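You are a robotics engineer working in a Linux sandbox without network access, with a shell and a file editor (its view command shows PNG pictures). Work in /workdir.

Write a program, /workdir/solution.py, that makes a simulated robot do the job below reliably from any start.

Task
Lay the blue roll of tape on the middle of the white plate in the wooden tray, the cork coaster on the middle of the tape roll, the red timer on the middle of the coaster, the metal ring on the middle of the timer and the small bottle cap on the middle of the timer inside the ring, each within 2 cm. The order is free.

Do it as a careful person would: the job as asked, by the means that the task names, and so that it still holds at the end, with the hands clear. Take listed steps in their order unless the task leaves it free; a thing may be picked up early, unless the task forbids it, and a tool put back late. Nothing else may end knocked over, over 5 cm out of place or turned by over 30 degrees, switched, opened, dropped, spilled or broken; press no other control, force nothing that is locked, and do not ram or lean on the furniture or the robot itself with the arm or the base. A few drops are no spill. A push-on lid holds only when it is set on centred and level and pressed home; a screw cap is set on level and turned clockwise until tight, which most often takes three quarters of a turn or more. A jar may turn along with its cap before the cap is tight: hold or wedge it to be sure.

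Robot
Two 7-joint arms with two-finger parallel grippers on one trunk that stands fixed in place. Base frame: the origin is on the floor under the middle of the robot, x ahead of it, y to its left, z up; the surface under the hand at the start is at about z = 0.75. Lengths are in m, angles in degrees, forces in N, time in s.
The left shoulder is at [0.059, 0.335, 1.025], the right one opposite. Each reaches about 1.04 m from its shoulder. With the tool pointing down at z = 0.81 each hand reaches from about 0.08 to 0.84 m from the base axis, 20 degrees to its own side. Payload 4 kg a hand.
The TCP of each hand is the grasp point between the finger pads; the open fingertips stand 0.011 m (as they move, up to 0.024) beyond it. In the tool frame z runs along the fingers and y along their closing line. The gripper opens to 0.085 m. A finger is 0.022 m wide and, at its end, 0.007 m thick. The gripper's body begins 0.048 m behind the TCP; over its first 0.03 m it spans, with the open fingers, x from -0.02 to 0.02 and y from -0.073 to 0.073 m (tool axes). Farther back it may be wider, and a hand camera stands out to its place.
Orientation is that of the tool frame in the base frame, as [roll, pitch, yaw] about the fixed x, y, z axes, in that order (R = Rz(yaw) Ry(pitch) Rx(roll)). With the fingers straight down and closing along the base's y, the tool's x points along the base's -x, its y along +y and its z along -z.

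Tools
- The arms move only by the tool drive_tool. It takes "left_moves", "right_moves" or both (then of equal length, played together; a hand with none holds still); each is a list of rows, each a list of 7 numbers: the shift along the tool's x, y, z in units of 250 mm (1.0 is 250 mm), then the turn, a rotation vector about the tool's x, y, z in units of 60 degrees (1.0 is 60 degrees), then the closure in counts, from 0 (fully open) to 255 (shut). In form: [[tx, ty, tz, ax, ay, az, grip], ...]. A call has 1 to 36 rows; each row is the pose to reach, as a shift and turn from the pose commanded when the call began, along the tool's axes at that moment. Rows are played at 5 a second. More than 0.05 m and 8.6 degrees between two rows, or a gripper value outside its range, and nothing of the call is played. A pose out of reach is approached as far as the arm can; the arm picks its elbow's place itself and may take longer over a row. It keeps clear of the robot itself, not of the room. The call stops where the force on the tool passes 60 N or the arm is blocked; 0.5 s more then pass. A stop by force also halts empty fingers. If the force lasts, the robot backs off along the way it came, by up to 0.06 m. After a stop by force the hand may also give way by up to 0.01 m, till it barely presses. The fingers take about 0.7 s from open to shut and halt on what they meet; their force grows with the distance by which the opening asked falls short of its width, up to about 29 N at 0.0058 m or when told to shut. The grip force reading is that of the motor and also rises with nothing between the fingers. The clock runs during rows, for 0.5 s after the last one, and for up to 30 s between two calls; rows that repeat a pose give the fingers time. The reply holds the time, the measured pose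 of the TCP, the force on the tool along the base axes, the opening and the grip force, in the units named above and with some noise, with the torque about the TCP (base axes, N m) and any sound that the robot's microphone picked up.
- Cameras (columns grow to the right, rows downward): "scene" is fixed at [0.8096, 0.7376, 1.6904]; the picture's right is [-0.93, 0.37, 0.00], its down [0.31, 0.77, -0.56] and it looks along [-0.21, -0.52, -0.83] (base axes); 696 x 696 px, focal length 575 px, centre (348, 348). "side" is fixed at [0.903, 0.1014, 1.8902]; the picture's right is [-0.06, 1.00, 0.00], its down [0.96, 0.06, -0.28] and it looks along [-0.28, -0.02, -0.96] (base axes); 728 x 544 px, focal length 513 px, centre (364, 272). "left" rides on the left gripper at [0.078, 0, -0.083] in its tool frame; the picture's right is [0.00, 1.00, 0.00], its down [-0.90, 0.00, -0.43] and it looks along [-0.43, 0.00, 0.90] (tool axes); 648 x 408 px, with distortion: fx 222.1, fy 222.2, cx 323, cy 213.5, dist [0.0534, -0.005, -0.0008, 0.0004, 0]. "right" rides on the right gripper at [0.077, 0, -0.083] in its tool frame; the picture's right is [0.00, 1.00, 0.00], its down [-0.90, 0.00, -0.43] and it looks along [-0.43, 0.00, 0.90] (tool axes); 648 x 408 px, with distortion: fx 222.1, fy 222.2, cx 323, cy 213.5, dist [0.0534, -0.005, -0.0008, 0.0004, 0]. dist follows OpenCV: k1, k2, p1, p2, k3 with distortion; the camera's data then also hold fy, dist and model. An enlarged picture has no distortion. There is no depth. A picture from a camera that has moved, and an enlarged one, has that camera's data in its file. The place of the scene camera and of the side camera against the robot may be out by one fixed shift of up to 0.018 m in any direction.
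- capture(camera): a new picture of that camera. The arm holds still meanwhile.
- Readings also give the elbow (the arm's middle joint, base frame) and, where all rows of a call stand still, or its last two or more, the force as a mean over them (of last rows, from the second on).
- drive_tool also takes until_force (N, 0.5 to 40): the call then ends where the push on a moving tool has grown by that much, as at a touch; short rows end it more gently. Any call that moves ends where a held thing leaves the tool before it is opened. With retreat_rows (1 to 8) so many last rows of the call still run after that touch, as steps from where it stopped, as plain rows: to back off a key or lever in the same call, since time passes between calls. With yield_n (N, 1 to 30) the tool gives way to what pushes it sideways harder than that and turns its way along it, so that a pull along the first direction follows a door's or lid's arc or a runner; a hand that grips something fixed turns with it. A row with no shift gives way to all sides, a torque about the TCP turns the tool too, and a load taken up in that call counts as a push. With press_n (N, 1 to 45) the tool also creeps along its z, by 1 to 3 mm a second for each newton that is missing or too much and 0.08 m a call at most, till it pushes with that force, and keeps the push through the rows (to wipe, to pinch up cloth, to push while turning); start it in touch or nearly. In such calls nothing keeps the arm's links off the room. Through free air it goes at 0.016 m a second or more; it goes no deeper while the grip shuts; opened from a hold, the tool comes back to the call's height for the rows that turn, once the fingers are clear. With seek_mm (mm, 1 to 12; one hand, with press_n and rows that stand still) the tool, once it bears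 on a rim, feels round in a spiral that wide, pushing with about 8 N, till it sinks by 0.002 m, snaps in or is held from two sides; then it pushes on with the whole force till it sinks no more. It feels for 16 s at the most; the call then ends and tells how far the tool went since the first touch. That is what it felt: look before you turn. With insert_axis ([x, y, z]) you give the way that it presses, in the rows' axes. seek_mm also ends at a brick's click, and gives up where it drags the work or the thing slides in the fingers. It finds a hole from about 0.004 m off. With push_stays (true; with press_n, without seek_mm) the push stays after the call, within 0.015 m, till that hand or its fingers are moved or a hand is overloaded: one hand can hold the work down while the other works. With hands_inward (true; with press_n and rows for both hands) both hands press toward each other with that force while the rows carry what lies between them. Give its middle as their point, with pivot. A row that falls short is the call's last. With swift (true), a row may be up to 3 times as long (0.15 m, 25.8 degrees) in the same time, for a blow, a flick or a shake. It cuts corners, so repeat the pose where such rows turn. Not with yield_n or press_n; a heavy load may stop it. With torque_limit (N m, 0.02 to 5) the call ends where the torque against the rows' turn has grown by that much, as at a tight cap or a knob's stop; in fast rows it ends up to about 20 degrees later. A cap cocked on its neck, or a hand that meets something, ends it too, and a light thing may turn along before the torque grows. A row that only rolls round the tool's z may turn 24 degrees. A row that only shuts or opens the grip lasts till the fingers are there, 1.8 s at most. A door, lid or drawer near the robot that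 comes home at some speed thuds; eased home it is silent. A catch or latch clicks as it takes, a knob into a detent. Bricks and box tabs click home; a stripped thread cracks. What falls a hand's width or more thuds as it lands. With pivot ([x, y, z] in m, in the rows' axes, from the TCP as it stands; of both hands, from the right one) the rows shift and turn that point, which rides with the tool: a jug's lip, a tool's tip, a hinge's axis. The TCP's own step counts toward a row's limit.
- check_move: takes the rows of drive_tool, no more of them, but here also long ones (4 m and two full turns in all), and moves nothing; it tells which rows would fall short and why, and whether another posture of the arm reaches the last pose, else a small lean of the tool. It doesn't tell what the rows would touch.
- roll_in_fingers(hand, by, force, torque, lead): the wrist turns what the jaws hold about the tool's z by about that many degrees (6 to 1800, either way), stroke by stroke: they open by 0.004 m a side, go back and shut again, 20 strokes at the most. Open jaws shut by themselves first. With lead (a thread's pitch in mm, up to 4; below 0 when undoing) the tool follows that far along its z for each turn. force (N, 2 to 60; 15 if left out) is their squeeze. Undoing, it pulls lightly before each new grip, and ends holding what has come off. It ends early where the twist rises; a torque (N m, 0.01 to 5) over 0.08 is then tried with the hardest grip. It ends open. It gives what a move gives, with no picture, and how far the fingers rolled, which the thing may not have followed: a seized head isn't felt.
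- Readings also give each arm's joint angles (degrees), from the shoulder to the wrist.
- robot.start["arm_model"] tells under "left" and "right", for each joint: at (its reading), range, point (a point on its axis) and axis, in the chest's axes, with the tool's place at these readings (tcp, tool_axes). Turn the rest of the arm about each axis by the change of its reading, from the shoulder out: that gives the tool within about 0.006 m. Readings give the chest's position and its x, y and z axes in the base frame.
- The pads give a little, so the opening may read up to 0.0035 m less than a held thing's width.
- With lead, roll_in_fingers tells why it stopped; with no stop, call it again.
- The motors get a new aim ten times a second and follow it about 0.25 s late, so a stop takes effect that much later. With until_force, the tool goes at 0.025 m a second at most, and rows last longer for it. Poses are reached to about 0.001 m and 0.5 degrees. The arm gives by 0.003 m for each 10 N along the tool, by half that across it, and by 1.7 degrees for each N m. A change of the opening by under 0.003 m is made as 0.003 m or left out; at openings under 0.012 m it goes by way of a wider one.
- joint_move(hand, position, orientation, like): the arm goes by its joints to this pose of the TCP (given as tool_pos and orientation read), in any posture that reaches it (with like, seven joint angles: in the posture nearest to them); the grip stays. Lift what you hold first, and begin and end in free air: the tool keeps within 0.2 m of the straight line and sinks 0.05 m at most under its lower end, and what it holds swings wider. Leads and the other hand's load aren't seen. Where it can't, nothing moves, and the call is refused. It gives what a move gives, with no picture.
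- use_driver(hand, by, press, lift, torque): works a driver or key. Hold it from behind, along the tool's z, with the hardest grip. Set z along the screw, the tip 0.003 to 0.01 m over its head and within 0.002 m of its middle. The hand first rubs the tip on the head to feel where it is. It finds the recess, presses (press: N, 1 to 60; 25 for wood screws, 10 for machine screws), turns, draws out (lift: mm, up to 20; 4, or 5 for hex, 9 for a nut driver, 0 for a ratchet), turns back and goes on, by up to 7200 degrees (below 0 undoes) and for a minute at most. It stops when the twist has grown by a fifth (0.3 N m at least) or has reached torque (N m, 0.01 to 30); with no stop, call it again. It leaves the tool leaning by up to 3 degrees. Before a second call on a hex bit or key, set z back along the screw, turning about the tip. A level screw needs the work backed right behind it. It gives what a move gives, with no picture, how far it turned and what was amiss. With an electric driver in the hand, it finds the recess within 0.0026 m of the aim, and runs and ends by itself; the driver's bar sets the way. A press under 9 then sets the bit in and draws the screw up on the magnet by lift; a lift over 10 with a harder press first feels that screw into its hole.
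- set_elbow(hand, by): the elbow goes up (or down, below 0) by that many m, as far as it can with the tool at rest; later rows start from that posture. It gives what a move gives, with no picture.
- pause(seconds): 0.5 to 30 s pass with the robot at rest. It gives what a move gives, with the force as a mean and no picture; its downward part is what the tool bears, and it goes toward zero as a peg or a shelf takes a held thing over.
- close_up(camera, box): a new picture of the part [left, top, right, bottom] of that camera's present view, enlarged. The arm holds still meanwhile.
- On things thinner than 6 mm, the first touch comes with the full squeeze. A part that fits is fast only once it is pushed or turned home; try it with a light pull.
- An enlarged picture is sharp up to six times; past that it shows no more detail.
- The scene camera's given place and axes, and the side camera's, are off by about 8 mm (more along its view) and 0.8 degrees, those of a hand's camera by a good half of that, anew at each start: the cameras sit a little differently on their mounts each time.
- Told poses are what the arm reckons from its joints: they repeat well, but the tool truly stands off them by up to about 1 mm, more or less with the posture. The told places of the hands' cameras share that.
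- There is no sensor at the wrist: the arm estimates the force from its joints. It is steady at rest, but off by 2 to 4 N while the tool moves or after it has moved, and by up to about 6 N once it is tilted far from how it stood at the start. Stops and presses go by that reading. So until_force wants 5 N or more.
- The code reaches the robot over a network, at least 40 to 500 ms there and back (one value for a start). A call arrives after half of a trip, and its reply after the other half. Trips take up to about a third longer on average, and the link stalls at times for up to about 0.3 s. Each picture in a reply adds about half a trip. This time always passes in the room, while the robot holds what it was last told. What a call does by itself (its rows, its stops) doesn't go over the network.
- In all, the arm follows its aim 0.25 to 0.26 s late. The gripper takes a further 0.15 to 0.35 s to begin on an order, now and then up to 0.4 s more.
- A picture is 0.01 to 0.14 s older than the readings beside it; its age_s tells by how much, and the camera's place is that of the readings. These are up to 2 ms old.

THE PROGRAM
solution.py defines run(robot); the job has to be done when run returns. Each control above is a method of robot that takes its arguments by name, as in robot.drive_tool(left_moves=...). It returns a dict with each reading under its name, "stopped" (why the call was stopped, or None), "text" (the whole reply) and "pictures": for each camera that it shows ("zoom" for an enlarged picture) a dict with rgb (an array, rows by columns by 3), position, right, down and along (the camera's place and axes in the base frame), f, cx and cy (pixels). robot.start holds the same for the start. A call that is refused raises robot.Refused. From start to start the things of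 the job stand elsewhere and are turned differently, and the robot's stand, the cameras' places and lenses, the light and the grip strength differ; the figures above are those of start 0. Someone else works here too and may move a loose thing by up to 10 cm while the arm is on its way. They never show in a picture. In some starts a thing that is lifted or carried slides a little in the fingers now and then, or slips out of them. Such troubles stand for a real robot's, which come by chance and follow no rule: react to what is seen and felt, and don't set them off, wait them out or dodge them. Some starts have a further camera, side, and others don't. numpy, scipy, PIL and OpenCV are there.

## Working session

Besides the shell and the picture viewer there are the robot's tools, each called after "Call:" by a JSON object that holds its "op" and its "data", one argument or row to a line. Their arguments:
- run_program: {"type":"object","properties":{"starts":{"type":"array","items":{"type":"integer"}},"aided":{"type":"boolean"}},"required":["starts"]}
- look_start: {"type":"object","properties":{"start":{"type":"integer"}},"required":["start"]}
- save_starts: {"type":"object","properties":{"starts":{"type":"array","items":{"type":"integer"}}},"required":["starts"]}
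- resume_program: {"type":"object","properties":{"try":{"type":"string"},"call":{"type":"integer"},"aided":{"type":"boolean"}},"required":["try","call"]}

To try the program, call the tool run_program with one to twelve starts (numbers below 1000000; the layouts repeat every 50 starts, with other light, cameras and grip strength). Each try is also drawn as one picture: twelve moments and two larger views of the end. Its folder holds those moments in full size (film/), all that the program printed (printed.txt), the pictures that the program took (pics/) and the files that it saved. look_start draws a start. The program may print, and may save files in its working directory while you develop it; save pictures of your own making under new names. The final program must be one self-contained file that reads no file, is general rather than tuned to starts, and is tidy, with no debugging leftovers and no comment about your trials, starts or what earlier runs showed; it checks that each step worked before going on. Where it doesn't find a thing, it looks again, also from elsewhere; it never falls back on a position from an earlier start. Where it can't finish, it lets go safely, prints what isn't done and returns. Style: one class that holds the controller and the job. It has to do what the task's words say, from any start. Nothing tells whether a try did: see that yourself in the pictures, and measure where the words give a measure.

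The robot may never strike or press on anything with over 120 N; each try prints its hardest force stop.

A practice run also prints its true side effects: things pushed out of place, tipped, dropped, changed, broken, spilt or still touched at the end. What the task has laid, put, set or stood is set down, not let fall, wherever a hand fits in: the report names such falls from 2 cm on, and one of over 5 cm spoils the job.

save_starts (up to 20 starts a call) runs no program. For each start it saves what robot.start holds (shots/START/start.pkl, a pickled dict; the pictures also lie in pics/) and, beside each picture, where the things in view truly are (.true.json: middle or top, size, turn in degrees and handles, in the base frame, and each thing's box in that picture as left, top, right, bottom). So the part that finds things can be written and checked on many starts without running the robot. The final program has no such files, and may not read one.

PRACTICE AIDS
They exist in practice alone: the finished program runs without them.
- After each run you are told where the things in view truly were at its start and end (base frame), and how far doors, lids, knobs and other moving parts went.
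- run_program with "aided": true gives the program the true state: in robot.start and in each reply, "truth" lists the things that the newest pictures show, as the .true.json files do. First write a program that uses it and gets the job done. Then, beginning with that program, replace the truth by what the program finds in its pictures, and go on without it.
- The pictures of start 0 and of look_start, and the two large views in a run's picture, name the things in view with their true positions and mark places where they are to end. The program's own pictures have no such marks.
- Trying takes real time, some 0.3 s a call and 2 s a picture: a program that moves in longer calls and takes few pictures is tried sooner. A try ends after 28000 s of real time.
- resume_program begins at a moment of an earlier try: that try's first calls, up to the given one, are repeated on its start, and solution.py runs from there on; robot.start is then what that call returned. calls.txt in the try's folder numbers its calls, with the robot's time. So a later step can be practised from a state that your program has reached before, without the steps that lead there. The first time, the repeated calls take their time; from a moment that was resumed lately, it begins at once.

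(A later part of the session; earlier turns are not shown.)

```bash
cd /workdir; sed -n 1,470p dev/main.py
```

```text
"""Stacks the tape roll, coaster, timer, cap and ring on the middle of the plate in the tray.

Every thing is round, so it is found by matching its outline in the pictures of the hand
cameras, which are first calibrated on the plate. One hand carries the tape, timer, cap and
ring. The coaster is wider than a gripper opens, so both hands pinch it between the backs of
their fingers. The stack is looked over after every step, and what isn't right is done again.
A thing that has slipped is sought from several sides and stood on the table, however it fell.

A thing's place ("spot") is the middle of its underside, in the base frame.
"""
from collections import namedtuple
from contextlib import suppress
from itertools import product

import cv2
import numpy as np
from scipy.optimize import least_squares
from scipy.spatial.transform import Rotation

UP = np.array([0.0, 0.0, 1.0])
TOLERANCE = 0.02
TABLE = 0.75
TABLE_MIDDLE = np.array([0.6, 0.0, TABLE])
TABLE_SPAN = np.array([0.4, 0.8])
TRAY_HALF, TRAY_WALL = np.array([0.155, 0.23]), 0.012
TRAY_FLOOR, TRAY_RIM, TRAY_TOP = TABLE + 0.009, TABLE + 0.046, TABLE + 0.062
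PLATE_FLOOR = 0.006

SIDES = {'left': 1, 'right': -1}
OPEN = 0.0853
WRIST = 0.3095                               # from the TCP back to the middle of the wrist
REACH = (0.29, 0.712)                        # from the shoulder to the middle of the wrist
CAMERA = np.array([0.078, 0.0, -0.083])      # in the tool frame
SIGHT = np.array([-0.259, 0.0, 0.966])       # a line of sight that passes clear of the fingers
READY_JOINTS = np.array([-28, 15, 0, 90, 0, 75, 0])
EASY_JOINTS = np.array([[-95, 0, -80, 0, -90, 0, -130], [95, 126, 80, 145, 90, 117, 130]])
TRAVEL_HEIGHT, LOOK_HEIGHT = TABLE + 0.2, TABLE + 0.17
HOVER = 0.1

# outline: (radius, height) of the level circles whose hull shows in the thing's tint, the main one first.
# depth: how far inward from that circle the tint must hold.
# slack: how far off the middle of its support the thing may lie before it is laid again.
Thing = namedtuple('Thing', 'radius height tint outline depth support slack')
THINGS = {
    'plate': Thing(0.100, 0.020, 'pale', [(0.100, 0.020)], 0.025, None, None),
    'tape': Thing(0.056, 0.025, 'blue', [(0.056, 0.025), (0.056, 0.0)], 0.009, 'plate', 0.009),
    'coaster': Thing(0.050, 0.006, 'tan', [(0.050, 0.006), (0.050, 0.003)], 0.022, 'tape', 0.009),
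    'timer': Thing(0.031, 0.0625, 'red', [(0.0305, 0.048), (0.0275, 0.057), (0.02, 0.0625)], 0.01, 'coaster', 0.01),
    'cap': Thing(0.016, 0.013, 'blue', [(0.0155, 0.012), (0.0155, 0.005)], 0.01, 'timer', 0.005),
    'ring': Thing(0.023, 0.028, 'rim', [(0.021, 0.028)], 0.003, 'timer', 0.009),
}
ORDER = list(THINGS)

# How a thing looks from any side. edges: (radius, height, 1 if on the outer wall, which way the end
# there faces) of the circles that show as edges, the outer wall's ends first; core: circles in the tint.
Look = namedtuple('Look', 'edges tint core')
LOOKS = {
    'tape': Look([(0.056, 0, 1, -1), (0.056, 0.025, 1, 1), (0.04, 0, 0, -1), (0.04, 0.025, 0, 1)],
                 'blue', [(0.048, 0), (0.048, 0.025)]),
    'timer': Look([(0.03, 0, 1, -1), (0.031, 0.048, 1, 1), (0.031, 0.034, 1, 0)], 'red', [(0.022, 0.057)]),
    'cap': Look([(0.016, 0, 1, -1), (0.016, 0.013, 1, 1)], 'blue', [(0.01, 0.0065)]),
    'ring': Look([(0.0225, 0, 1, -1), (0.0225, 0.028, 1, 1)], 'shine', [(0.0215, 0), (0.0215, 0.014), (0.0215, 0.028)]),
}

# width: between the pads; opening: on the way in and out; tip: the fingertips' height over the
# thing's underside; aside: of the TCP from the thing's axis; lean: the one liked best. The small
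# things are held leaning, which puts the camera straight over them.
Jaws = namedtuple('Jaws', 'width opening tip aside lean')
JAWS = {
    'tape': Jaws(0.018, 0.040, 0.004, 0.047, 10),
    'coaster': Jaws(OPEN, OPEN, -0.0004, 0.0996, 15),
    'timer': Jaws(0.062, OPEN, 0.010, 0.0, 10),
    'cap': Jaws(0.032, 0.056, 0.002, 0.0, 30),
    'ring': Jaws(0.046, 0.070, 0.005, 0.0, 30),
}
SPREAD, PINCH = 0.01, -0.0045                # of each hand from the coaster's edge
SLIDE_OPENING = 0.02

# hands: to which side of the thing each hand stands; pick, place: headings in degrees.
Grip = namedtuple('Grip', 'name hands width lean pick place')
# A grip on a thing that lies any way. way: along which the hand comes in; landing: the hand's lean
# and the TCP's offset from the thing's spot, at heading 0, for setting it down.
Clasp = namedtuple('Clasp', 'name hands width opening pose way landing')


class Setback(Exception):
    """A step didn't work out; the job goes on from what is seen next."""


# ---------------------------------------------------------------- geometry

def rays(count):
    angles = np.arange(count) * 2 * np.pi / count
    return np.column_stack([np.cos(angles), np.sin(angles), np.zeros(count)])


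def unit(vectors):
    return vectors / np.linalg.norm(vectors, axis=-1, keepdims=True)


def apart(a, b):
    """The level distance between two places."""
    return np.linalg.norm((a - b)[..., :2], axis=-1)


def at_height(spot, z):
    return np.array([spot[0], spot[1], z])


def stance(heading, lean):
    """Tool axes with the fingers down, leaning ahead along the heading, and the camera in front."""
    return Rotation.from_euler('yz', [-lean, heading], degrees=True).as_matrix() * [1, -1, -1]


def heading_of(axes):
    return np.degrees(np.arctan2(axes[0, 1], -axes[1, 1]))


def fingertip(width):
    """How far the fingertips stand beyond the TCP at this opening."""
    return np.interp(width, [0.0184, 0.0354, 0.0452, 0.0653, OPEN], [0.024, 0.0227, 0.0213, 0.0174, 0.0106])


def loft(front, back):
    """Points that fill the solid between two rectangles, each given as (x range, y range, z)."""
    ends = [list(product(np.linspace(*xs, 4), np.linspace(*ys, 4), [z])) for xs, ys, z in (front, back)]
    return np.vstack(np.linspace(*ends, 5))


def gripper_parts(width):
    """The convex parts of the fingers and the palm, in the tool frame."""
    tip, half = fingertip(width), width / 2
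    pad = loft(((-0.011, 0.011), (half, half + 0.007), tip), ((-0.012, 0.012), (half, half + 0.012), tip - 0.036))
    link = loft(((-0.015, 0.015), (half, half + 0.016), tip - 0.038),
                ((-0.02, 0.02), (0.008, 0.056 + 0.2 * width), -0.066))
    palm = loft(((-0.026, 0.026), (-0.03, 0.03), -0.056), ((-0.04, 0.04), (-0.04, 0.04), -0.085))
    return [pad, link, pad * [1, -1, 1], link * [1, -1, 1], palm]


def hand_points(width):
    """Points that fill the whole hand, in the tool frame."""
    boxes = [((-0.02, 0.02), (-0.073, 0.073), -0.048, -0.078), ((0.064, 0.1), (-0.014, 0.014), -0.076, -0.11),
             ((-0.065, -0.04), (-0.02, 0.02), -0.068, -0.12), ((-0.046, 0.046), (-0.046, 0.046), -0.09, -0.16)]
    return np.vstack(gripper_parts(width) + [loft((xs, ys, a), (xs, ys, b)) for xs, ys, a, b in boxes])


def solid(thing, spot):
    """Points around the thing standing at spot."""
    return np.vstack([spot + (thing.radius + 0.002) * rays(16) + z * UP for z in np.linspace(0, thing.height, 5)])


def wall_top(across):
    """The height of the tray's wall at this distance from its long middle line; the ends rise to handles."""
    return np.interp(np.abs(across), [0.08, TRAY_HALF[0] - TRAY_WALL], [TRAY_TOP, TRAY_RIM])


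def stack_level(name):
    """The height of the thing's underside on the stack."""
    support = THINGS[name].support
    return TRAY_FLOOR + PLATE_FLOOR if support == 'plate' else stack_level(support) + THINGS[support].height


def half_height(thing, axis):
    """How far the thing reaches below or above its middle when its axis points that way."""
    return thing.radius * np.hypot(axis[0], axis[1]) + thing.height / 2 * abs(axis[2])


def hold(grip, spot, heading, gap=SPREAD):
    """The pose of each hand for a thing at spot. The gap counts only where two hands pinch it."""
    jaws, axes, ahead = JAWS[grip.name], stance(heading, grip.lean), stance(heading, 0)[:, 0]
    if len(grip.hands) == 2:
        behind, aside = np.interp(grip.lean, [0, 15], [0.011, 0.003]), jaws.aside + gap
    else:
        behind, aside = np.interp(grip.lean, [0, 40], [0.011, 0.003]), jaws.aside
    lowest_corner = spot - behind * ahead + jaws.tip * UP
    middle = lowest_corner + axes @ [0.011, 0, -fingertip(jaws.width)]
    return {hand: (middle - side * aside * axes[:, 1], axes) for hand, side in grip.hands.items()}


def closing_lines(name, middle, axis):
    """Where the pads can meet a thing that lies any way: the point, the closing line and the width."""
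    jaws, across = JAWS[name], Rotation.align_vectors([axis], [UP])[0].apply(rays(24))
    sides = (1, -1) if jaws.aside else (0,)
    lines = [(middle + side * jaws.aside * line, line, jaws.width) for line in across for side in sides]
    if not jaws.aside:
        lines += [(middle, line, THINGS[name].height) for line in (axis, -axis)]
    return [entry for entry in lines if abs(entry[1][2]) < 0.65]


def margin(body):
    """The room that points of the hand need, which grows from the fingertips back."""
    return 0.001 + 0.08 * (body[:, 2].max() - body[:, 2])


def lean_cost(lean):
    return ((lean - 13) / 42) ** 4


def best_landing(name, middle, axis, body):
    """How to set down a thing whose middle and axis are given in the tool frame: a cost and the landing.

    It has to end upright or settle so by itself; failing that, it is laid on its side for another go.
    """
    thing, options = THINGS[name], [(np.inf, None)]
    safe = 0.65 * np.degrees(np.arctan2(thing.radius, thing.height / 2))
    for lean in range(-40, 61, 5):
        axes = stance(0, lean)
        upward = axes[2] @ axis
        tilt = np.degrees(np.arccos(np.clip(upward if name in ('timer', 'cap') else abs(upward), -1, 1)))
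        offset = half_height(thing, axes @ axis) * UP - axes @ middle
        if (offset[2] + body @ axes[2] > margin(body)).all():
            if tilt < safe or abs(tilt - 90) < 8:
                options.append(((3 * (tilt / safe) ** 1.5 if tilt < safe else 9) + lean_cost(lean), (lean, offset)))
    return min(options, key=lambda option: option[0])


def course(start, end, arch):
    """The poses of the hands as a function of the share of the way; two hands turn about their middle."""
    middles = [np.mean([poses[hand][0] for hand in end], axis=0) for poses in (start, end)]

    def poses_at(share):
        poses = {}
        for hand in end:
            (p0, axes0), (p1, axes1) = start[hand], end[hand]
            turn = Rotation.from_matrix(axes0.T @ axes1).as_rotvec()
            axes = axes0 @ Rotation.from_rotvec(share * turn).as_matrix()
            offset = (1 - share) * (p0 - middles[0]) @ axes0 + share * (p1 - middles[1]) @ axes1
            middle = (1 - share) * middles[0] + share * middles[1] + 4 * share * (1 - share) * arch * UP
            poses[hand] = middle + axes @ offset, axes
        return poses
    return poses_at


def difference(pose, other):
    """The shift (m) and the turn (degrees) from one pose to another, along the first one's axes."""
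    return (other[0] - pose[0]) @ pose[1], Rotation.from_matrix(pose[1].T @ other[1]).as_rotvec(degrees=True)


# ---------------------------------------------------------------- vision

# Colour measures, scaled so that a thing lies above 1 and stands out from its ground by 1 or more.
TINTS = {
    'blue': lambda r, g, b: (b - r) / (r + g + b + 30) / 0.15,
    'red': lambda r, g, b: ((r - g) / (r + g + b + 30) - 0.12) / 0.12,
    'tan': lambda r, g, b: np.log1p(np.maximum(np.minimum(r, 1.45 * g) - 0.75 * b, 0) / 25) / 0.5,
    'pale': lambda r, g, b: np.log1p(b / 20) / 0.5,
    'rim': lambda r, g, b: np.log1p(np.minimum(np.minimum(r, g), b) / 10) / 0.2,
    'shine': lambda r, g, b: (4 * np.minimum(np.minimum(r, g), b) - 2 * np.maximum(r, b)) / g.mean() - 1.2,
}


def project(view, points):
    """The pixel columns and rows of points in the base frame; those beside or behind the camera fall off the picture."""
    local = (points - view['position']) @ view['axes']
    depth = np.maximum(local[..., 2], 0.4 * np.sqrt(local[..., 0] ** 2 + local[..., 1] ** 2) + 1e-6)
    x, y = local[..., 0] / depth, local[..., 1] / depth
    k1, k2, p1, p2, k3 = view.get('dist', np.zeros(5))
    r2 = x * x + y * y
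    gain = 1 + r2 * (k1 + r2 * (k2 + r2 * k3))
    x, y = x * gain + 2 * p1 * x * y + p2 * (r2 + 2 * x * x), y * gain + p1 * (r2 + 2 * y * y) + 2 * p2 * x * y
    return view['cx'] - 0.5 + view['f'] * x, view['cy'] - 0.5 + view.get('fy', view['f']) * y


def silhouette(view, points):
    """Which pixels the convex solid around these points covers."""
    corners = cv2.convexHull(np.column_stack(project(view, points)).astype(np.int32))
    return cv2.fillConvexPoly(np.zeros(view['rgb'].shape[:2], np.uint8), corners, 1) > 0


def tinted(view, tint, z):
    """The view with an image of the tint, blanked where the view's known solids hide the height z."""
    image = TINTS[tint](*cv2.split(cv2.GaussianBlur(view['rgb'].astype(np.float32), (0, 0), 0.6)))
    for part in view['hidden']:
        over = part[part[:, 2] > z - 0.005]
        if len(over):
            image[silhouette(view, over)] = np.nan
    return dict(view, image=image)


def sample(view, points):
    """What a tinted view shows at a 2-D array of points; NaN where they are hidden or out of view."""
    columns, rows = project(view, points)
    return cv2.remap(view['image'], columns.astype(np.float32), rows.astype(np.float32),
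                     cv2.INTER_LINEAR, borderValue=np.nan)


def level_grid(centre, counts, step):
    xs, ys = (np.arange(-count, count + 1) * step for count in counts)
    return centre + np.stack(np.broadcast_arrays(xs[:, None], ys, 0), axis=-1)


def scan(view, thing, centre, span):
    """The best match of the thing's outline within span of centre, at that level: its score and spot."""
    view = tinted(view, thing.tint, centre[2] + thing.outline[0][1])
    step, band = (0.001, 0.003) if thing.tint == 'rim' else (0.002, max(0.004, thing.radius ** 2))
    counts, pad = (np.ones(2) * span / step).astype(int), int((thing.radius + band) / step) + 2
    grid = level_grid(centre, counts + pad, step)
    layers = [(radius, sample(view, grid + height * UP)) for radius, height in thing.outline]

    def along(ray, offset):
        shifts = [(pad + np.round(ray * (radius + offset) / step).astype(int), layer) for radius, layer in layers]
        return [layer[i:i + 2 * counts[0] + 1, j:j + 2 * counts[1] + 1] for (i, j, _), layer in shifts]

    total = seen = 0
    for ray in rays(24):
        inside, outside = along(ray, -band)[0], np.min(along(ray, band), axis=0)
        if thing.tint == 'rim':
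            rim = along(ray, 0)[0]
            contrast = (np.clip(rim - inside, -1, 1) + np.clip(rim - outside, -0.3, 1)) / 2
        else:
            contrast = np.clip(np.minimum(inside, along(ray, -thing.depth)[0]) - np.maximum(outside, 0), 0, 1)
        total, seen = total + np.nan_to_num(contrast), seen + np.isfinite(contrast)
    score = cv2.GaussianBlur(total / np.maximum(seen, 14), (0, 0), 0.7)
    best = np.unravel_index(score.argmax(), score.shape)
    return score[best], grid[pad:, pad:][best]


def trace(view, thing, spot, reach):
    """Seeks the thing's edge across the outline that it would have at spot.

    Gives, for each ray in view, the expected point, the ray, how far out the edge lies and whether it is clear.
    """
    ways, step = rays(90), 0.0003
    radii, heights = np.array(thing.outline).T
    sight = spot - view['position']
    outermost = np.argmax(((ways @ sight)[:, None] + radii) / -(sight[2] + heights), axis=1)
    expected = spot + ways * radii[outermost, None] + UP * heights[outermost, None]
    lag = int(max(1.5 * np.linalg.norm(sight) / view['f'], 0.0012) / step)
    offsets = np.arange(-int(reach / step) - lag, int(reach / step) + lag + 1) * step
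    profile = sample(view, expected[:, None] + ways[:, None] * offsets[:, None])
    seen = np.isfinite(profile).all(axis=1)
    inner, middle, outer = profile[seen, :-2 * lag], profile[seen, lag:-lag], profile[seen, 2 * lag:]
    response = middle - (inner + outer) / 2 if thing.tint == 'rim' else (inner - outer) * (inner > 0)
    strength = response.max(axis=1)
    weight = np.maximum(response - 0.7 * strength[:, None], 1e-9)
    weight *= np.abs(np.arange(weight.shape[1]) - response.argmax(axis=1)[:, None]) <= lag
    return expected[seen], ways[seen], weight @ offsets[lag:-lag] / weight.sum(axis=1), strength > 0.4


def fit(view, thing, spot):
    """Fits the outline to the edge near spot.

    Gives the better spot, the share of the outline that fits, the error in its radius and the edge's points.
    """
    view = tinted(view, thing.tint, spot[2] + thing.outline[0][1])
    spot, grown = spot.copy(), 0.0
    for reach in (0.006, 0.004, 0.002):
        sized = thing._replace(outline=[(radius + grown, height) for radius, height in thing.outline])
        points, ways, offsets, clear = trace(view, sized, spot, reach)
        slopes, change = ways + UP, np.zeros(3)
        for limit in np.linspace(1.5 * reach, reach / 2, 6):
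            weight = clear * np.maximum(1 - ((offsets - slopes @ change) / limit) ** 2, 0) ** 2
            change = np.linalg.solve(slopes.T * weight @ slopes + np.diag([0.1, 0.1, 5]), slopes.T * weight @ offsets)
        spot[:2] += change[:2]
        grown += change[2]
    good = weight > 0
    return spot, good.sum() / max(len(good), 45), grown, (points + ways * offsets[:, None])[good]


def edge_field(view, lines):
    """An image of a tinted view's edges: along each, a unit vector at twice the angle across it.

    With lines, thin pale lines count as well.
    """
    shade = cv2.GaussianBlur(np.log(view['rgb'].astype(np.float32) + 12), (0, 0), 0.7)
    field = ((cv2.Sobel(shade, -1, 1, 0) + 1j * cv2.Sobel(shade, -1, 0, 1)) ** 2).sum(axis=2)
    field /= cv2.dilate(np.abs(field), np.ones((5, 5))) + 0.06
    if lines:
        xx, yy, xy = (cv2.Sobel(shade.min(axis=2), -1, *order) for order in ((2, 0), (0, 2), (1, 1)))
        bend = yy - xx - 2j * xy
        field = 0.63 * (field + bend / (np.abs(bend) + 1e-6) * np.clip(-2 * (xx + yy) - 0.2, 0, 1))
    return np.dstack([field.real, field.imag]) + 0 * view['image'][..., None]


def likeness(view, field, name, middles, axes):
    """For many guesses at how a thing lies: how well its edges match the view's, and how well its tint does."""
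    thing, look, ways = THINGS[name], LOOKS[name], rays(16)
    sight = unit(view['position'] - middles)
    side = unit(np.cross(axes, sight))
    frames = np.stack([np.cross(side, axes), side, axes], axis=1)
    spots = (middles - thing.height / 2 * axes)[:, None]
    facing = frames @ sight[..., None]

    radius, height = look.edges[1][:2]
    flanks = np.array([(0, y, z) for y in (-radius, radius) for z in np.array([1, 3, 5]) * height / 6])
    points = spots + np.vstack([r * ways + h * UP for r, h, _, _ in look.edges] + [flanks]) @ frames
    steps = np.vstack([r * np.cross(UP, ways) * np.pi / 8 for r, *_ in look.edges] + [[height / 3 * UP] * 6]) @ frames
    shown = [np.maximum(wall * facing[:, 0] * ways[:, 0], end * facing[:, 2]) > 0 for _, _, wall, end in look.edges]
    across, down = np.subtract(project(view, points + 0.1 * steps), project(view, points))
    weight = np.hypot(across, down) * np.hstack(shown + [np.ones((len(middles), 6))])
    angle, seen = 2 * np.arctan2(down, across), sample(dict(view, image=field), points)
    match = -weight * (seen[..., 0] * np.cos(angle) + seen[..., 1] * np.sin(angle))
    edges = np.nansum(match, axis=1) / np.maximum((weight * np.isfinite(match)).sum(axis=1), 0.7 * weight.sum(axis=1))

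    core = spots + np.vstack([r * rays(12) + h * UP for r, h in look.core]) @ frames
    topmost = np.exp(4 * (core[..., 2] - spots[..., 2]) / thing.radius)
    return edges, np.average(np.nan_to_num(np.clip(sample(view, core), 0, 1)), axis=1, weights=topmost)


def seek(views, name, near, span, possible):
    """The best match in tinted views of a thing that lies any way within span of near: its score, its middle and its axis.

    Breeds guesses from the best ones so far, with ever less scatter and on ever sharper edges.
    """
    fields, chance = [edge_field(view, name == 'ring') for view in views], np.random.default_rng(0)
    middles = near + chance.uniform(-1, 1, (int(max(np.prod(span) / 6e-9, 40000)), 3)) * span
    axes = unit(chance.normal(size=middles.shape))
    chosen = np.r_[0, np.flatnonzero(possible(name, middles, axes))[:150000]]
    middles, axes = middles[chosen], axes[chosen]
    for scatter, kept in zip(np.geomspace(0.005, 0.0004, 12), np.geomspace(len(middles) / 60 + 20, 20, 12).astype(int)):
        blur = max(scatter / 0.002, 0.5)
        softened = [(dict(view, image=cv2.dilate(np.nan_to_num(view['image']), None, iterations=round(blur + 0.1))),
                     cv2.GaussianBlur(field, (0, 0), blur) * float(np.hypot(1, blur))) for view, field in zip(views, fields)]
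        edges, tint = np.hstack([
            np.mean([likeness(*images, name, middles[k:k + 4000], axes[k:k + 4000]) for images in softened], axis=0)
            for k in range(0, len(middles), 4000)])
        scores = (edges + 0.2) * np.minimum(2.5 * tint, 1) * possible(name, middles, axes) - 0.2
        parents = np.tile(np.argsort(-scores)[:kept], 10)
        shifts, turns = chance.normal(size=(2, len(parents), 3)) * scatter * (np.arange(len(parents)) >= kept)[:, None]
        middles, axes = middles[parents] + shifts, unit(axes[parents] + turns / THINGS[name].radius)
    return scores.max(), middles[0], axes[0]


def fit_tray(view, plate):
    """The middle and the axes of the tray around the plate."""
    edges = [(side * TRAY_HALF[k] * np.eye(3)[k] + along * TRAY_HALF[1 - k] * np.eye(3)[1 - k], side * np.eye(3)[k])
             for k, side, along in product((0, 1), (-1, 1), np.linspace(-0.95, 0.95, 12))]
    feet, outward = np.array(edges).transpose(1, 0, 2)
    tops = feet + (wall_top(feet[:, 0]) - TABLE)[:, None] * UP
    view, middle, yaw = tinted(view, 'tan', TRAY_RIM), at_height(plate, TABLE), 0
    for count, step, band, turns in ((15, 0.008, 0.008, np.arange(-90, 90, 3)), (6, 0.0015, 0.003, np.linspace(-3, 3, 13))):
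        middles, matches = level_grid(middle, (count, count), step).reshape(-1, 1, 3), []
        for turn in yaw + turns:
            axes = Rotation.from_euler('z', turn, degrees=True).as_matrix()
            inside, *outside = (sample(view, middles + (edge + sign * band * outward) @ axes.T)
                                for edge, sign in ((tops, -1), (tops, 1), (feet, 1)))
            score = np.nansum(np.clip(inside - np.minimum(*outside), 0, 1), axis=1) - apart(middles[:, 0], plate) / 0.02
            matches.append((score.max(), turn, middles[score.argmax(), 0]))
        _, yaw, middle = max(matches, key=lambda match: match[0])
    return middle, Rotation.from_euler('z', yaw, degrees=True).as_matrix()


def fit_mount(sightings, plate):
    """How a camera sits off its told place (shift and turn, in its own axes), from views of the plate's rim.

    Gives that, the plate's spot and how far the rim's points are left off on average.
    """
    radius, height = THINGS['plate'].outline[0]
    likely = np.array([0.004, 0.004, 0.008, 0.008, 0.008, 0.008])

    def residuals(x):
        parts = [x[:6] / likely]
        for view, points in sightings:
            sights = (points - view['position']) @ view['axes']
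            eye, axes = mounted(view, x[:6])
            ways = sights @ axes.T
            rim = eye + ways * ((plate[2] + height - eye[2]) / ways[:, 2:])
            parts.append((apart(rim[:, :2], x[6:]) - radius) / 0.002)
        return np.concatenate(parts)

    result = least_squares(residuals, np.r_[np.zeros(6), plate[:2]], x_scale=0.005)
    return result.x[:6], at_height(result.x[6:], plate[2]), 0.002 * np.abs(result.fun[6:]).mean()


def mounted(view, mount):
    """The place and the axes of a camera that sits off the view's by mount."""
    return view['position'] + view['axes'] @ mount[:3], view['axes'] @ Rotation.from_rotvec(mount[3:]).as_matrix()


def changed_spots(before, after):
```

```bash
cd /workdir; sed -n 470,920p dev/main.py
```

```text
def changed_spots(before, after):
    """The places over the table where a fixed camera's picture has changed, but for those behind its known solids."""
    shades = [np.log(cv2.GaussianBlur(view['rgb'].astype(np.float32), (0, 0), 1) + 20) for view in (before, after)]
    change = shades[1] - shades[0]
    image = np.minimum(np.abs(change - np.median(change, axis=(0, 1))).max(axis=2), 0.6)
    for part in after['hidden']:
        image[silhouette(after, part + 0.2 * (part - part.mean(axis=0)))] = 0
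    grid = level_grid(TABLE_MIDDLE + 0.025 * UP, (TABLE_SPAN / 0.004).astype(int), 0.004)
    level = cv2.GaussianBlur(np.nan_to_num(sample(dict(after, image=image), grid)), (0, 0), 3)
    return list(grid[(level > 0.2) & (level == cv2.dilate(level, np.ones((31, 31))))])


def is_hollow(view, spot):
    """Whether the cap at spot, seen from above, shows its inside: a dark band between its rim and its middle."""
    circles = spot + THINGS['cap'].height * UP + np.array([0.005, 0.0122, 0.0146])[:, None, None] * rays(24)
    inner, band, rim = np.median(sample(tinted(view, 'pale', spot[2]), circles), axis=1)
    return band < (inner + rim) / 2


def is_bare(view, spot, radius):
    """Whether the table around spot is in view and shows nothing lying on it."""
    count = int(radius / 0.004)
    patch = sample(tinted(view, 'pale', TABLE), level_grid(spot, (count, count), 0.004))
    return bool(np.abs(patch - cv2.GaussianBlur(patch, (0, 0), 3)).max() < 0.5)


# ---------------------------------------------------------------- the robot and the job

class Stacker:
    def __init__(self, robot):
        self.robot = robot
        self.reading = dict(robot.start)
        self.aim = {hand: self.pose(hand) for hand in SIDES}
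        self.opening = dict.fromkeys(SIDES, OPEN)
        self.mount = {hand: np.zeros(6) for hand in SIDES}
        self.shoulder = {hand: np.add(robot.start['chest position'], robot.start['arm_model'][hand]['point'][1])
                         for hand in SIDES}
        self.fixed_cameras = [camera for camera in ('side', 'scene') if camera in robot.start['pictures']]
        self.busy = set()           # the hands that are away from their rest
        self.held = None            # the grip on the thing that is being carried
        self.at = {}                # where the things were last seen
        self.lost = {}              # where the missing ones were last known to be
        self.stack = ['plate']      # what lies on the stack, from the bottom up
        self.cap_inside = False     # whether the cap was seen inside the ring
        self.turnovers = 0          # how often the cap has been turned back over
        self.tray = None            # its middle and its axes
        self.tray_in_doubt = False
        self.ground = []            # points known to be on the table
        self.overviews = {}         # the fixed cameras' pictures from before the job
        self.origins = []           # where the things lay in them
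        self.tried = []             # the grips tried so far, each with the spot where it was tried

    # ------------------------------------------------------------ moving

    def pose(self, hand):
        angles = self.reading[hand + '_orientation']
        return np.array(self.reading[hand + '_tool_pos']), Rotation.from_euler('xyz', angles, degrees=True).as_matrix()

    def rows(self, path):
        """The arguments of drive_tool that lead through a list of poses."""
        moves = {}
        for hand in path[0]:
            closure = int(round(np.clip((OPEN - self.opening[hand]) * 3000, 0, 255)))
            steps = [difference(self.aim[hand], poses[hand]) for poses in path]
            moves[hand + '_moves'] = [[*map(float, shift / 0.25), *map(float, turn / 60), closure] for shift, turn in steps]
        return moves

    def stretch(self, poses):
        """By how much the worst of these poses is too far from its shoulder or too near to it."""
        spans = [np.linalg.norm(p - WRIST * axes[:, 2] - self.shoulder[hand]) for hand, (p, axes) in poses.items()]
        return max(max(spans) - REACH[1], REACH[0] - min(spans))

    def move(self, poses, step=0.04, until_force=None):
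        """Goes to the poses at up to step a row. With until_force, tells whether a touch ended the move."""
        for arch in (0, 0.05, 0.1, 0.2, 0):
            way = course(self.aim, poses, arch)
            marks = [way(share) for share in np.linspace(0, 1, 9)]
            if until_force or max(map(self.stretch, marks[1:-1])) < 0.01:
                break
        legs = [difference(a[hand], b[hand]) for a, b in zip(marks, marks[1:]) for hand in poses]
        count = len(marks) * max(max(np.linalg.norm(shift) / step, np.linalg.norm(turn) / 8) for shift, turn in legs)
        shares = np.linspace(0, 1, min(int(count * (1 if until_force else 1.4)) + 2, 36))
        if not until_force:
            shares = shares * shares * (3 - 2 * shares)
        guard = {'until_force': until_force} if until_force else {}
        self.reading.update(self.robot.drive_tool(**self.rows([*map(way, shares[1:]), poses]), **guard))

        errors = [difference(poses[hand], self.pose(hand)) for hand in poses]
        short = any(np.linalg.norm(shift) > 0.007 or np.linalg.norm(turn) > 2.5 for shift, turn in errors)
        stopped = self.reading['stopped']
        if not stopped and not short:
            self.aim.update(course(poses, {hand: self.pose(hand) for hand in poses}, 0)(0.4))
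            return False
        self.aim.update({hand: self.pose(hand) for hand in poses})
        if stopped and until_force and 'left the tool' not in stopped:
            return True
        raise Setback(stopped or 'a pose was out of reach')

    def can_follow(self, route):
        return not any(key.endswith('fall short') for key in self.robot.check_move(**self.rows(route)))

    def shift(self, hands, by, **options):
        return self.move({hand: (self.aim[hand][0] + by, self.aim[hand][1]) for hand in hands}, **options)

    def set_jaws(self, hand, opening):
        self.opening[hand] = opening
        self.reading.update(self.robot.drive_tool(**self.rows([{hand: self.aim[hand]}] * 3)))

    def rise(self, hands):
        """Takes the hands straight up, over everything on the table and the stack."""
        missing = TRAVEL_HEIGHT - min(self.aim[hand][0][2] for hand in hands)
        if missing > 0.01:
            self.shift(hands, missing * UP, step=0.03)

    def travel(self, poses, opening=OPEN):
        """Takes empty hands to the poses by a safe way, with the other hand at rest."""
        self.rest([hand for hand in self.busy if hand not in poses or self.is_wound(hand)])
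        self.busy.update(poses)
        self.rise(poses)
        self.opening.update(dict.fromkeys(poses, opening))
        above = {hand: (at_height(p, max(p[2], TRAVEL_HEIGHT)), axes) for hand, (p, axes) in poses.items()}
        self.move(above)
        if any(p[2] < TRAVEL_HEIGHT for p, _ in poses.values()):
            self.move(poses, step=0.03)

    def rest_spot(self, hand):
        return np.array([0.4, 0.52 * SIDES[hand], TABLE + 0.28])

    def rest(self, hands):
        """Takes the hands out of the way and leaves the arms in the ready posture."""
        hands = list(hands)
        if hands:
            with suppress(Setback):
                self.rise(hands)
                self.move({hand: (self.rest_spot(hand), stance(0, 0)) for hand in hands})
        for hand in hands:
            ready = np.abs(self.reading[hand + '_joint angles'] - READY_JOINTS).max() < 40
            if not (ready and apart(self.aim[hand][0], self.rest_spot(hand)) < 0.02 or self.unwind(hand)):
                raise Setback(f'the {hand} arm cannot get out of the way')
            self.busy.discard(hand)

    def is_wound(self, hand):
        """Whether the arm is in a posture from which its joints may soon run into their limits."""
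        joints = self.reading[hand + '_joint angles']
        return (np.clip(joints, *EASY_JOINTS) != joints).any()

    def unwind(self, hand):
        """Brings the arm to rest by its joints, in the posture that the job is done from; tells whether it could."""
        try:
            self.reading.update(self.robot.joint_move(hand=hand, position=self.rest_spot(hand).tolist(),
                                                      orientation=[180, 0, 0], like=READY_JOINTS.tolist()))
        except self.robot.Refused:
            return False
        self.aim[hand] = self.pose(hand)
        return True

    def bearing(self, hand, spot):
        x, y, _ = spot - self.shoulder[hand]
        return np.degrees(np.arctan2(y, x))

    # ------------------------------------------------------------ looking

    def view(self, camera):
        """A new picture; that of a hand's camera is corrected for its mount and knows where the gripper is."""
        self.reading.update(self.robot.capture(camera=camera))
        view = dict(self.reading['pictures'][camera], hidden=[])
        view['axes'] = np.column_stack([view['right'], view['down'], view['along']])
        if camera in SIDES:
            position, axes = self.pose(camera)
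            view['position'], view['axes'] = mounted(view, self.mount[camera])
            view['hidden'] = [position + part @ axes.T for part in gripper_parts(self.reading[camera + '_grip_width'])]
        return view

    def look_at(self, spot, distance, hand=None, turn=0, aside=0):
        """A picture of spot from that far off and that far aside, turned as nearly as asked as a hand can get."""
        hands = [hand] if hand else sorted(SIDES, key=lambda h: apart(spot, self.shoulder[h]) - 0.15 * (h in self.busy))
        leans = sorted(range(-20, 65, 5), key=lambda lean: abs(lean - (25 if aside else 15)))
        for hand, share, lean in product(hands, (1, 0.5, 0), leans):
            axes = stance(self.bearing(hand, spot) + share * turn, lean)
            position = spot - axes @ (CAMERA + distance * SIGHT + [0, share * aside, 0])
            low, high = (at_height(position, max(position[2], z)) for z in (LOOK_HEIGHT, TRAVEL_HEIGHT))
            if max(self.stretch({hand: (p, axes)}) for p in (low, high)) < -0.01:
                self.travel({hand: (low, axes)})
                return self.view(hand)
        raise Setback('a place cannot be looked at')

    def measure(self, view, name, near, span, sure=0.45):
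        """Where the view shows the thing within span of near, at that level; None if it doesn't."""
        thing = THINGS[name]
        score, spot = scan(view, thing, near, span)
        spot, share, grown, _ = fit(view, thing, spot)
        pixel = np.linalg.norm(spot - view['position']) / view['f']
        return spot if min(score, share) > sure and abs(grown) < 0.001 + 0.06 * thing.radius + pixel else None

    def floor(self, points):
        """The height of the table, the tray's floor or the plate under points."""
        outward, plate = apart(points, self.at['plate']), THINGS['plate']
        on_plate = TRAY_FLOOR + np.interp(outward, [0.058, plate.radius], [PLATE_FLOOR, plate.height])
        return np.where(outward < plate.radius, on_plate, np.where(self.beyond_tray(points) < 0, TRAY_FLOOR, TABLE))

    def level(self, name, spot):
        """The height at which the thing would lie at spot, off the stack."""
        return TRAY_FLOOR if name == 'plate' else float(self.floor(spot + THINGS[name].radius / 2 * rays(8)).max())

    def without_others(self, view, name):
        """The view with the other things, but for the plate, among its known solids."""
        others = [solid(THINGS[other], spot) for other, spot in self.at.items() if other not in (name, 'plate')]
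        return dict(view, hidden=view['hidden'] + others)

    def spy(self, view, name):
        """Where the view shows a thing that lies flat: at its last place, or anywhere nearby."""
        if name in self.at and (spot := self.measure(view, name, self.at[name], 0.012, sure=0.55)) is not None:
            return spot
        view = self.without_others(view, name)
        low = np.maximum(view['position'][:2] - 0.35, TABLE_MIDDLE[:2] - TABLE_SPAN)
        high = np.minimum(view['position'][:2] + 0.35, TABLE_MIDDLE[:2] + TABLE_SPAN)
        score, spot = scan(view, THINGS[name], at_height((low + high) / 2, TABLE + 0.005), (high - low) / 2)
        if score < 0.5:
            return None
        return self.measure(view, name, at_height(spot, self.level(name, spot)), 0.025, sure=0.7)

    def can_rest(self, name, middles, axes):
        """Which of these guesses at how the thing lies leave it on something known, and inside nothing."""
        thing = THINGS[name]
        rising = axes * np.sign(axes[:, 2:])
        lowest = middles - thing.height / 2 * rising - thing.radius * unit(UP - rising * rising[:, 2:] + 1e-9)
        over = lowest[:, 2] - self.floor(lowest)
        walls, *things = self.distances(middles, name, TRAY_FLOOR + PLATE_FLOOR)
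        gap = np.min([np.ones(len(middles)), *things], axis=0)
        free = (over > -0.004) & (gap > min(thing.radius, thing.height / 2) - 0.005)
        borne = (over < 0.015) | (np.minimum(gap, walls) < np.hypot(thing.radius, thing.height / 2) + 0.01)
        return free & borne & (np.abs(middles - TABLE_MIDDLE)[:, :2] < TABLE_SPAN).all(axis=1)

    def seeking(self, view, name, z):
        """The view tinted for a thing at the height z. The ring is told by its shine, but on the plate by lacking it."""
        view = tinted(self.without_others(view, name), LOOKS[name].tint, z)
        if name == 'ring':
            white = silhouette(view, self.at['plate'] + THINGS['plate'].height * UP + THINGS['plate'].radius * rays(48))
            view['image'][white] = 1 - view['image'][white]
        return view

    def sight(self, name, near, span):
        """The best match of a thing that lies any way within span of near: its score, its middle and its axis.

        The axis of a thing that lies flat on the table or the tray's floor is UP itself.
        """
        thing = THINGS[name]
        for reach in sorted({span, 0.02}, reverse=True):
            distance, rise = 0.24 + reach / 2, min(reach, 0.065)
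            near = at_height(near, np.clip(near[2], TABLE + rise, TABLE + 0.13 - rise))
            views = [self.seeking(self.look_at(at_height(near, TABLE + 0.04), distance, aside=aside), name, near[2])
                     for aside in (-0.42 * distance, 0.42 * distance, 0)]
            score, near, axis = seek(views, name, near, np.array([reach, reach, rise]), self.can_rest)
            if score < 0.24:
                return score, near, axis
        if np.ptp(self.floor(near + 0.6 * thing.radius * rays(12))) == 0:
            flat = self.measure(views[-1], name, at_height(near, self.level(name, near)), 0.012, sure=0.7)
            if flat is not None and abs(near[2] + half_height(thing, axis) - flat[2] - thing.height) < 0.016:
                return 1, flat + thing.height / 2 * UP, UP
        return score, near, axis if name == 'timer' or axis[2] > 0 else -axis

    def traces(self, name):
        """Places where the fixed cameras show something new, the likeliest for the lost thing first."""
        self.rest(self.busy)
        spots = []
        for camera, before in self.overviews.items():
            after = self.without_others(dict(self.view(camera), position=before['position']), name)
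            spots += [spot for spot in changed_spots(before, after) if all(apart(spot, old) > 0.04 for old in spots)]
        return sorted(spots, key=lambda spot: apart(spot, self.lost[name]) + 0.3 * (apart(self.origins, spot).min() < 0.06))

    def track(self, name):
        """The middle and the axis of a lost thing, sought at its traces and around where it was lost; else None."""
        leads = [(spot, THINGS[name].radius + 0.04) for spot in self.traces(name)[:6]]
        leads.insert(2, (self.lost[name], 0.2))
        best, found = 0.29, None
        for near, span in leads:
            score, middle, axis = self.sight(name, near, span)
            score -= 0.3 * span + 0.04 * len(self.tried_at(middle, name, Clasp))
            if score > best:
                best, found = score, (middle, axis)
            if best > 0.38:
                break
        return found

    def lose(self, name, near):
        """Forgets where the thing is, but for a place to begin the search."""
        self.at.pop(name, None)
        self.lost[name] = near
        self.stack = [layer for layer in self.stack if layer != name]

    def note(self, view, names):
        for name in names:
            spot = self.spy(view, name)
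            if spot is not None:
                self.at[name] = spot

    def leads(self, names):
        """Places worth a look: where a fixed camera seems to show a missing thing, then the whole table."""
        for camera in self.fixed_cameras:
            self.rest(self.busy)
            view = self.view(camera)
            matches = [(name, *scan(view, THINGS[name], TABLE_MIDDLE, TABLE_SPAN)) for name in names if name not in self.at]
            for name, score, spot in sorted(matches, key=lambda match: -match[2][1]):
                if score > 0.3 and name not in self.at:
                    yield spot
        spots = [np.array([x, y, TABLE]) for y, x in product((0.5, 0.17, -0.17, -0.5), (0.42, 0.75))]
        yield from sorted(spots, key=lambda spot: apart(spot, self.lost.get(names[0], TABLE_MIDDLE)))

    def search(self, names):
        """Looks around till the things are found."""
        for spot in self.leads(names):
            self.note(self.look_at(spot, 0.38), [name for name in names if name not in self.at])
            if all(name in self.at for name in names):
                return

    def calibrate(self, hand):
        """Works out how the hand's camera sits, from views of the plate at several distances and headings."""
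        for _ in range(3):
            self.mount[hand], sightings = np.zeros(6), []
            for distance, turn in ((0.42, 0), (0.24, -45), (0.24, 45), (0.42, 45)):
                view = self.look_at(self.at['plate'], distance, hand, turn * SIDES[hand])
                spot = self.measure(view, 'plate', self.at['plate'], 0.12)
                if spot is not None:
                    sightings.append((view, fit(view, THINGS['plate'], spot)[3]))
            if len(sightings) >= 3:
                self.mount[hand], self.at['plate'], error = fit_mount(sightings, self.at['plate'])
                if error < 0.0008:
                    return
        raise Setback(f'the {hand} camera could not be calibrated')

    def survey(self):
        hindered = [hand for hand in SIDES if not self.unwind(hand)]
        self.busy = {hand for hand in hindered if not self.unwind(hand)}
        self.search(['plate'])
        if 'plate' not in self.at:
            raise Setback('the plate was not found')
        for hand in SIDES:
            self.calibrate(hand)
        self.tray = fit_tray(self.view('right'), self.at['plate'])
        self.search(ORDER[1:])
        self.rest(self.busy)
        for camera in self.fixed_cameras:
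            view = self.overviews[camera] = self.view(camera)
            view['position'] = view['position'] + self.at['plate'] - scan(view, THINGS['plate'], self.at['plate'], 0.05)[1]
        self.origins = np.array(list(self.at.values()))
        middle, axes = self.tray
        self.ground = [middle + axes[:, :2] @ (TRAY_HALF * corner) for corner in product((-1, 1), repeat=2)]
        for name, spot in self.at.items():
            self.ground.extend(spot + THINGS[name].radius * rays(12))

    def seat(self, name):
        """The middle of the top of what the thing is to lie on."""
        return at_height(self.at[THINGS[name].support], stack_level(name))

    def shift_stack(self, by):
        for name in self.stack:
            self.at[name] = self.at[name] + by
        self.tray_in_doubt = True

    def inspect(self):
        """Looks at the stack and brings up to date what lies on it, from its top down."""
        view = self.look_at(self.at[self.stack[-1]] + (THINGS[self.stack[-1]].height + 0.02) * UP, 0.22)
        plate = self.measure(view, 'plate', self.at['plate'], 0.12)
        if plate is not None and apart(plate, self.at['plate']) > 0.006:
            self.shift_stack(plate - self.at['plate'])
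        for name in ORDER[len(self.stack):][:1]:
            elsewhere = name in self.at and apart(self.at[name], self.seat(name)) > 0.03
            span = 0.02 if name == 'tape' else 0.9 * THINGS[THINGS[name].support].radius
            if not elsewhere and (spot := self.measure(view, name, self.seat(name), span, sure=0.7)) is not None:
                self.at[name] = spot
                self.stack.append(name)
        for name in self.stack[:0:-1]:
            spot = self.measure(view, name, self.seat(name), THINGS[THINGS[name].support].radius)
            if spot is not None:
                self.at[name] = spot
                break
            self.lose(name, self.at[name])
        if 'ring' in self.stack:
            cap = self.measure(view, 'cap', self.at['cap'], 0.012)
            self.cap_inside = cap is not None and apart(cap, self.at['ring']) < 0.006
        if self.tray_in_doubt:
            self.tray = fit_tray(self.look_at(self.at['plate'], 0.42), self.at['plate'])
            self.tray_in_doubt = False

    def lies_well(self, name, slack=None):
        if name == 'plate':
            return True
        centred = apart(self.at[name], self.seat(name)) < (slack or THINGS[name].slack)
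        return centred and (name != 'ring' or self.cap_inside)

    # ------------------------------------------------------------ planning

    def beyond_tray(self, points):
        """How far points lie outside the tray's outer edge, below 0 inside it."""
        middle, axes = self.tray
        over = np.abs(((points - middle) @ axes)[..., :2]) - TRAY_HALF
        return np.linalg.norm(np.maximum(over, 0), axis=-1) + np.minimum(over.max(axis=-1), 0)

    def distances(self, points, name, floor):
        """How far points, lowered from above, are from the tray's walls and from each thing that rises over floor."""
        across = (points - self.tray[0]) @ self.tray[1][:, 0]
        solids = [(np.abs(self.beyond_tray(points) + TRAY_WALL / 2) - TRAY_WALL / 2, wall_top(across))]
        for other, spot in self.at.items():
            thing = THINGS[other]
            if other != name and spot[2] + thing.height > floor + 0.002 and (other != 'plate' or floor <= TRAY_FLOOR):
                solids.append((apart(points, spot) - thing.radius, spot[2] + thing.height))
        return [np.hypot(np.maximum(beside, 0), np.maximum(points[:, 2] - top, 0)) for beside, top in solids]

    def clearance(self, points, name, floor):
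        return np.min(self.distances(points, name, floor), axis=0)

    def room(self, poses, body, name, floor):
        """The least clearance of hands in these poses."""
        return self.clearance(np.vstack([p + body @ axes.T for p, axes in poses]), name, floor).min()

    def strain(self, poses):
        """By how much these poses, or those at travel height over them, are out of reach."""
        raised = {hand: (at_height(p, max(p[2], TRAVEL_HEIGHT)), axes) for hand, (p, axes) in poses.items()}
        return max(self.stretch(poses), self.stretch(raised) - 0.005)

    def headings(self, grip, spot, body):
        """The headings with which the hands can work at spot, each after its cost, the cheapest first."""
        straight = np.mean([self.bearing(hand, spot) for hand in grip.hands])
        options = []
        for turn in range(-60, 61, 10) if len(grip.hands) == 2 else range(-120, 121, 15):
            poses = hold(grip, spot, straight + turn)
            if (strain := self.strain(poses)) < 0 and (room := self.room(poses.values(), body, grip.name, spot[2])) > 0.005:
                cost = (turn * len(grip.hands) / 60) ** 2 + max(0.025 - room, 0) / 0.005 + max(strain + 0.03, 0) / 0.02
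                options.append((cost, straight + turn))
        return sorted(options)

    def tried_at(self, spot, name, kind):
        return [old for old, place in self.tried if old.name == name and isinstance(old, kind) and apart(place, spot) < 0.01]

    def plan(self, name, start, goal):
        """The best grip for taking the thing from start to goal; None if there is none."""
        jaws = JAWS[name]
        body = hand_points(jaws.opening)
        if name == 'coaster':
            choices = [SIDES]
        else:
            choices = [{hand: side} for hand in SIDES for side in ((1, -1) if jaws.aside else (0,))]
        tried = self.tried_at(start, name, Grip)
        options = []
        for hands, lean in product(choices, range(0, 41, 5)):
            grip = Grip(name, hands, jaws.width, lean, 0, 0)
            picks = self.headings(grip, start, body)
            places = self.headings(grip, goal, body)[:1] if picks else []
            for (pick_cost, pick), (place_cost, place) in product(picks, places):
                alike = sum(old.hands == hands and abs(old.pick - pick) < 25 for old in tried)
                across = max(-SIDES[hand] * start[1] for hand in hands)
```

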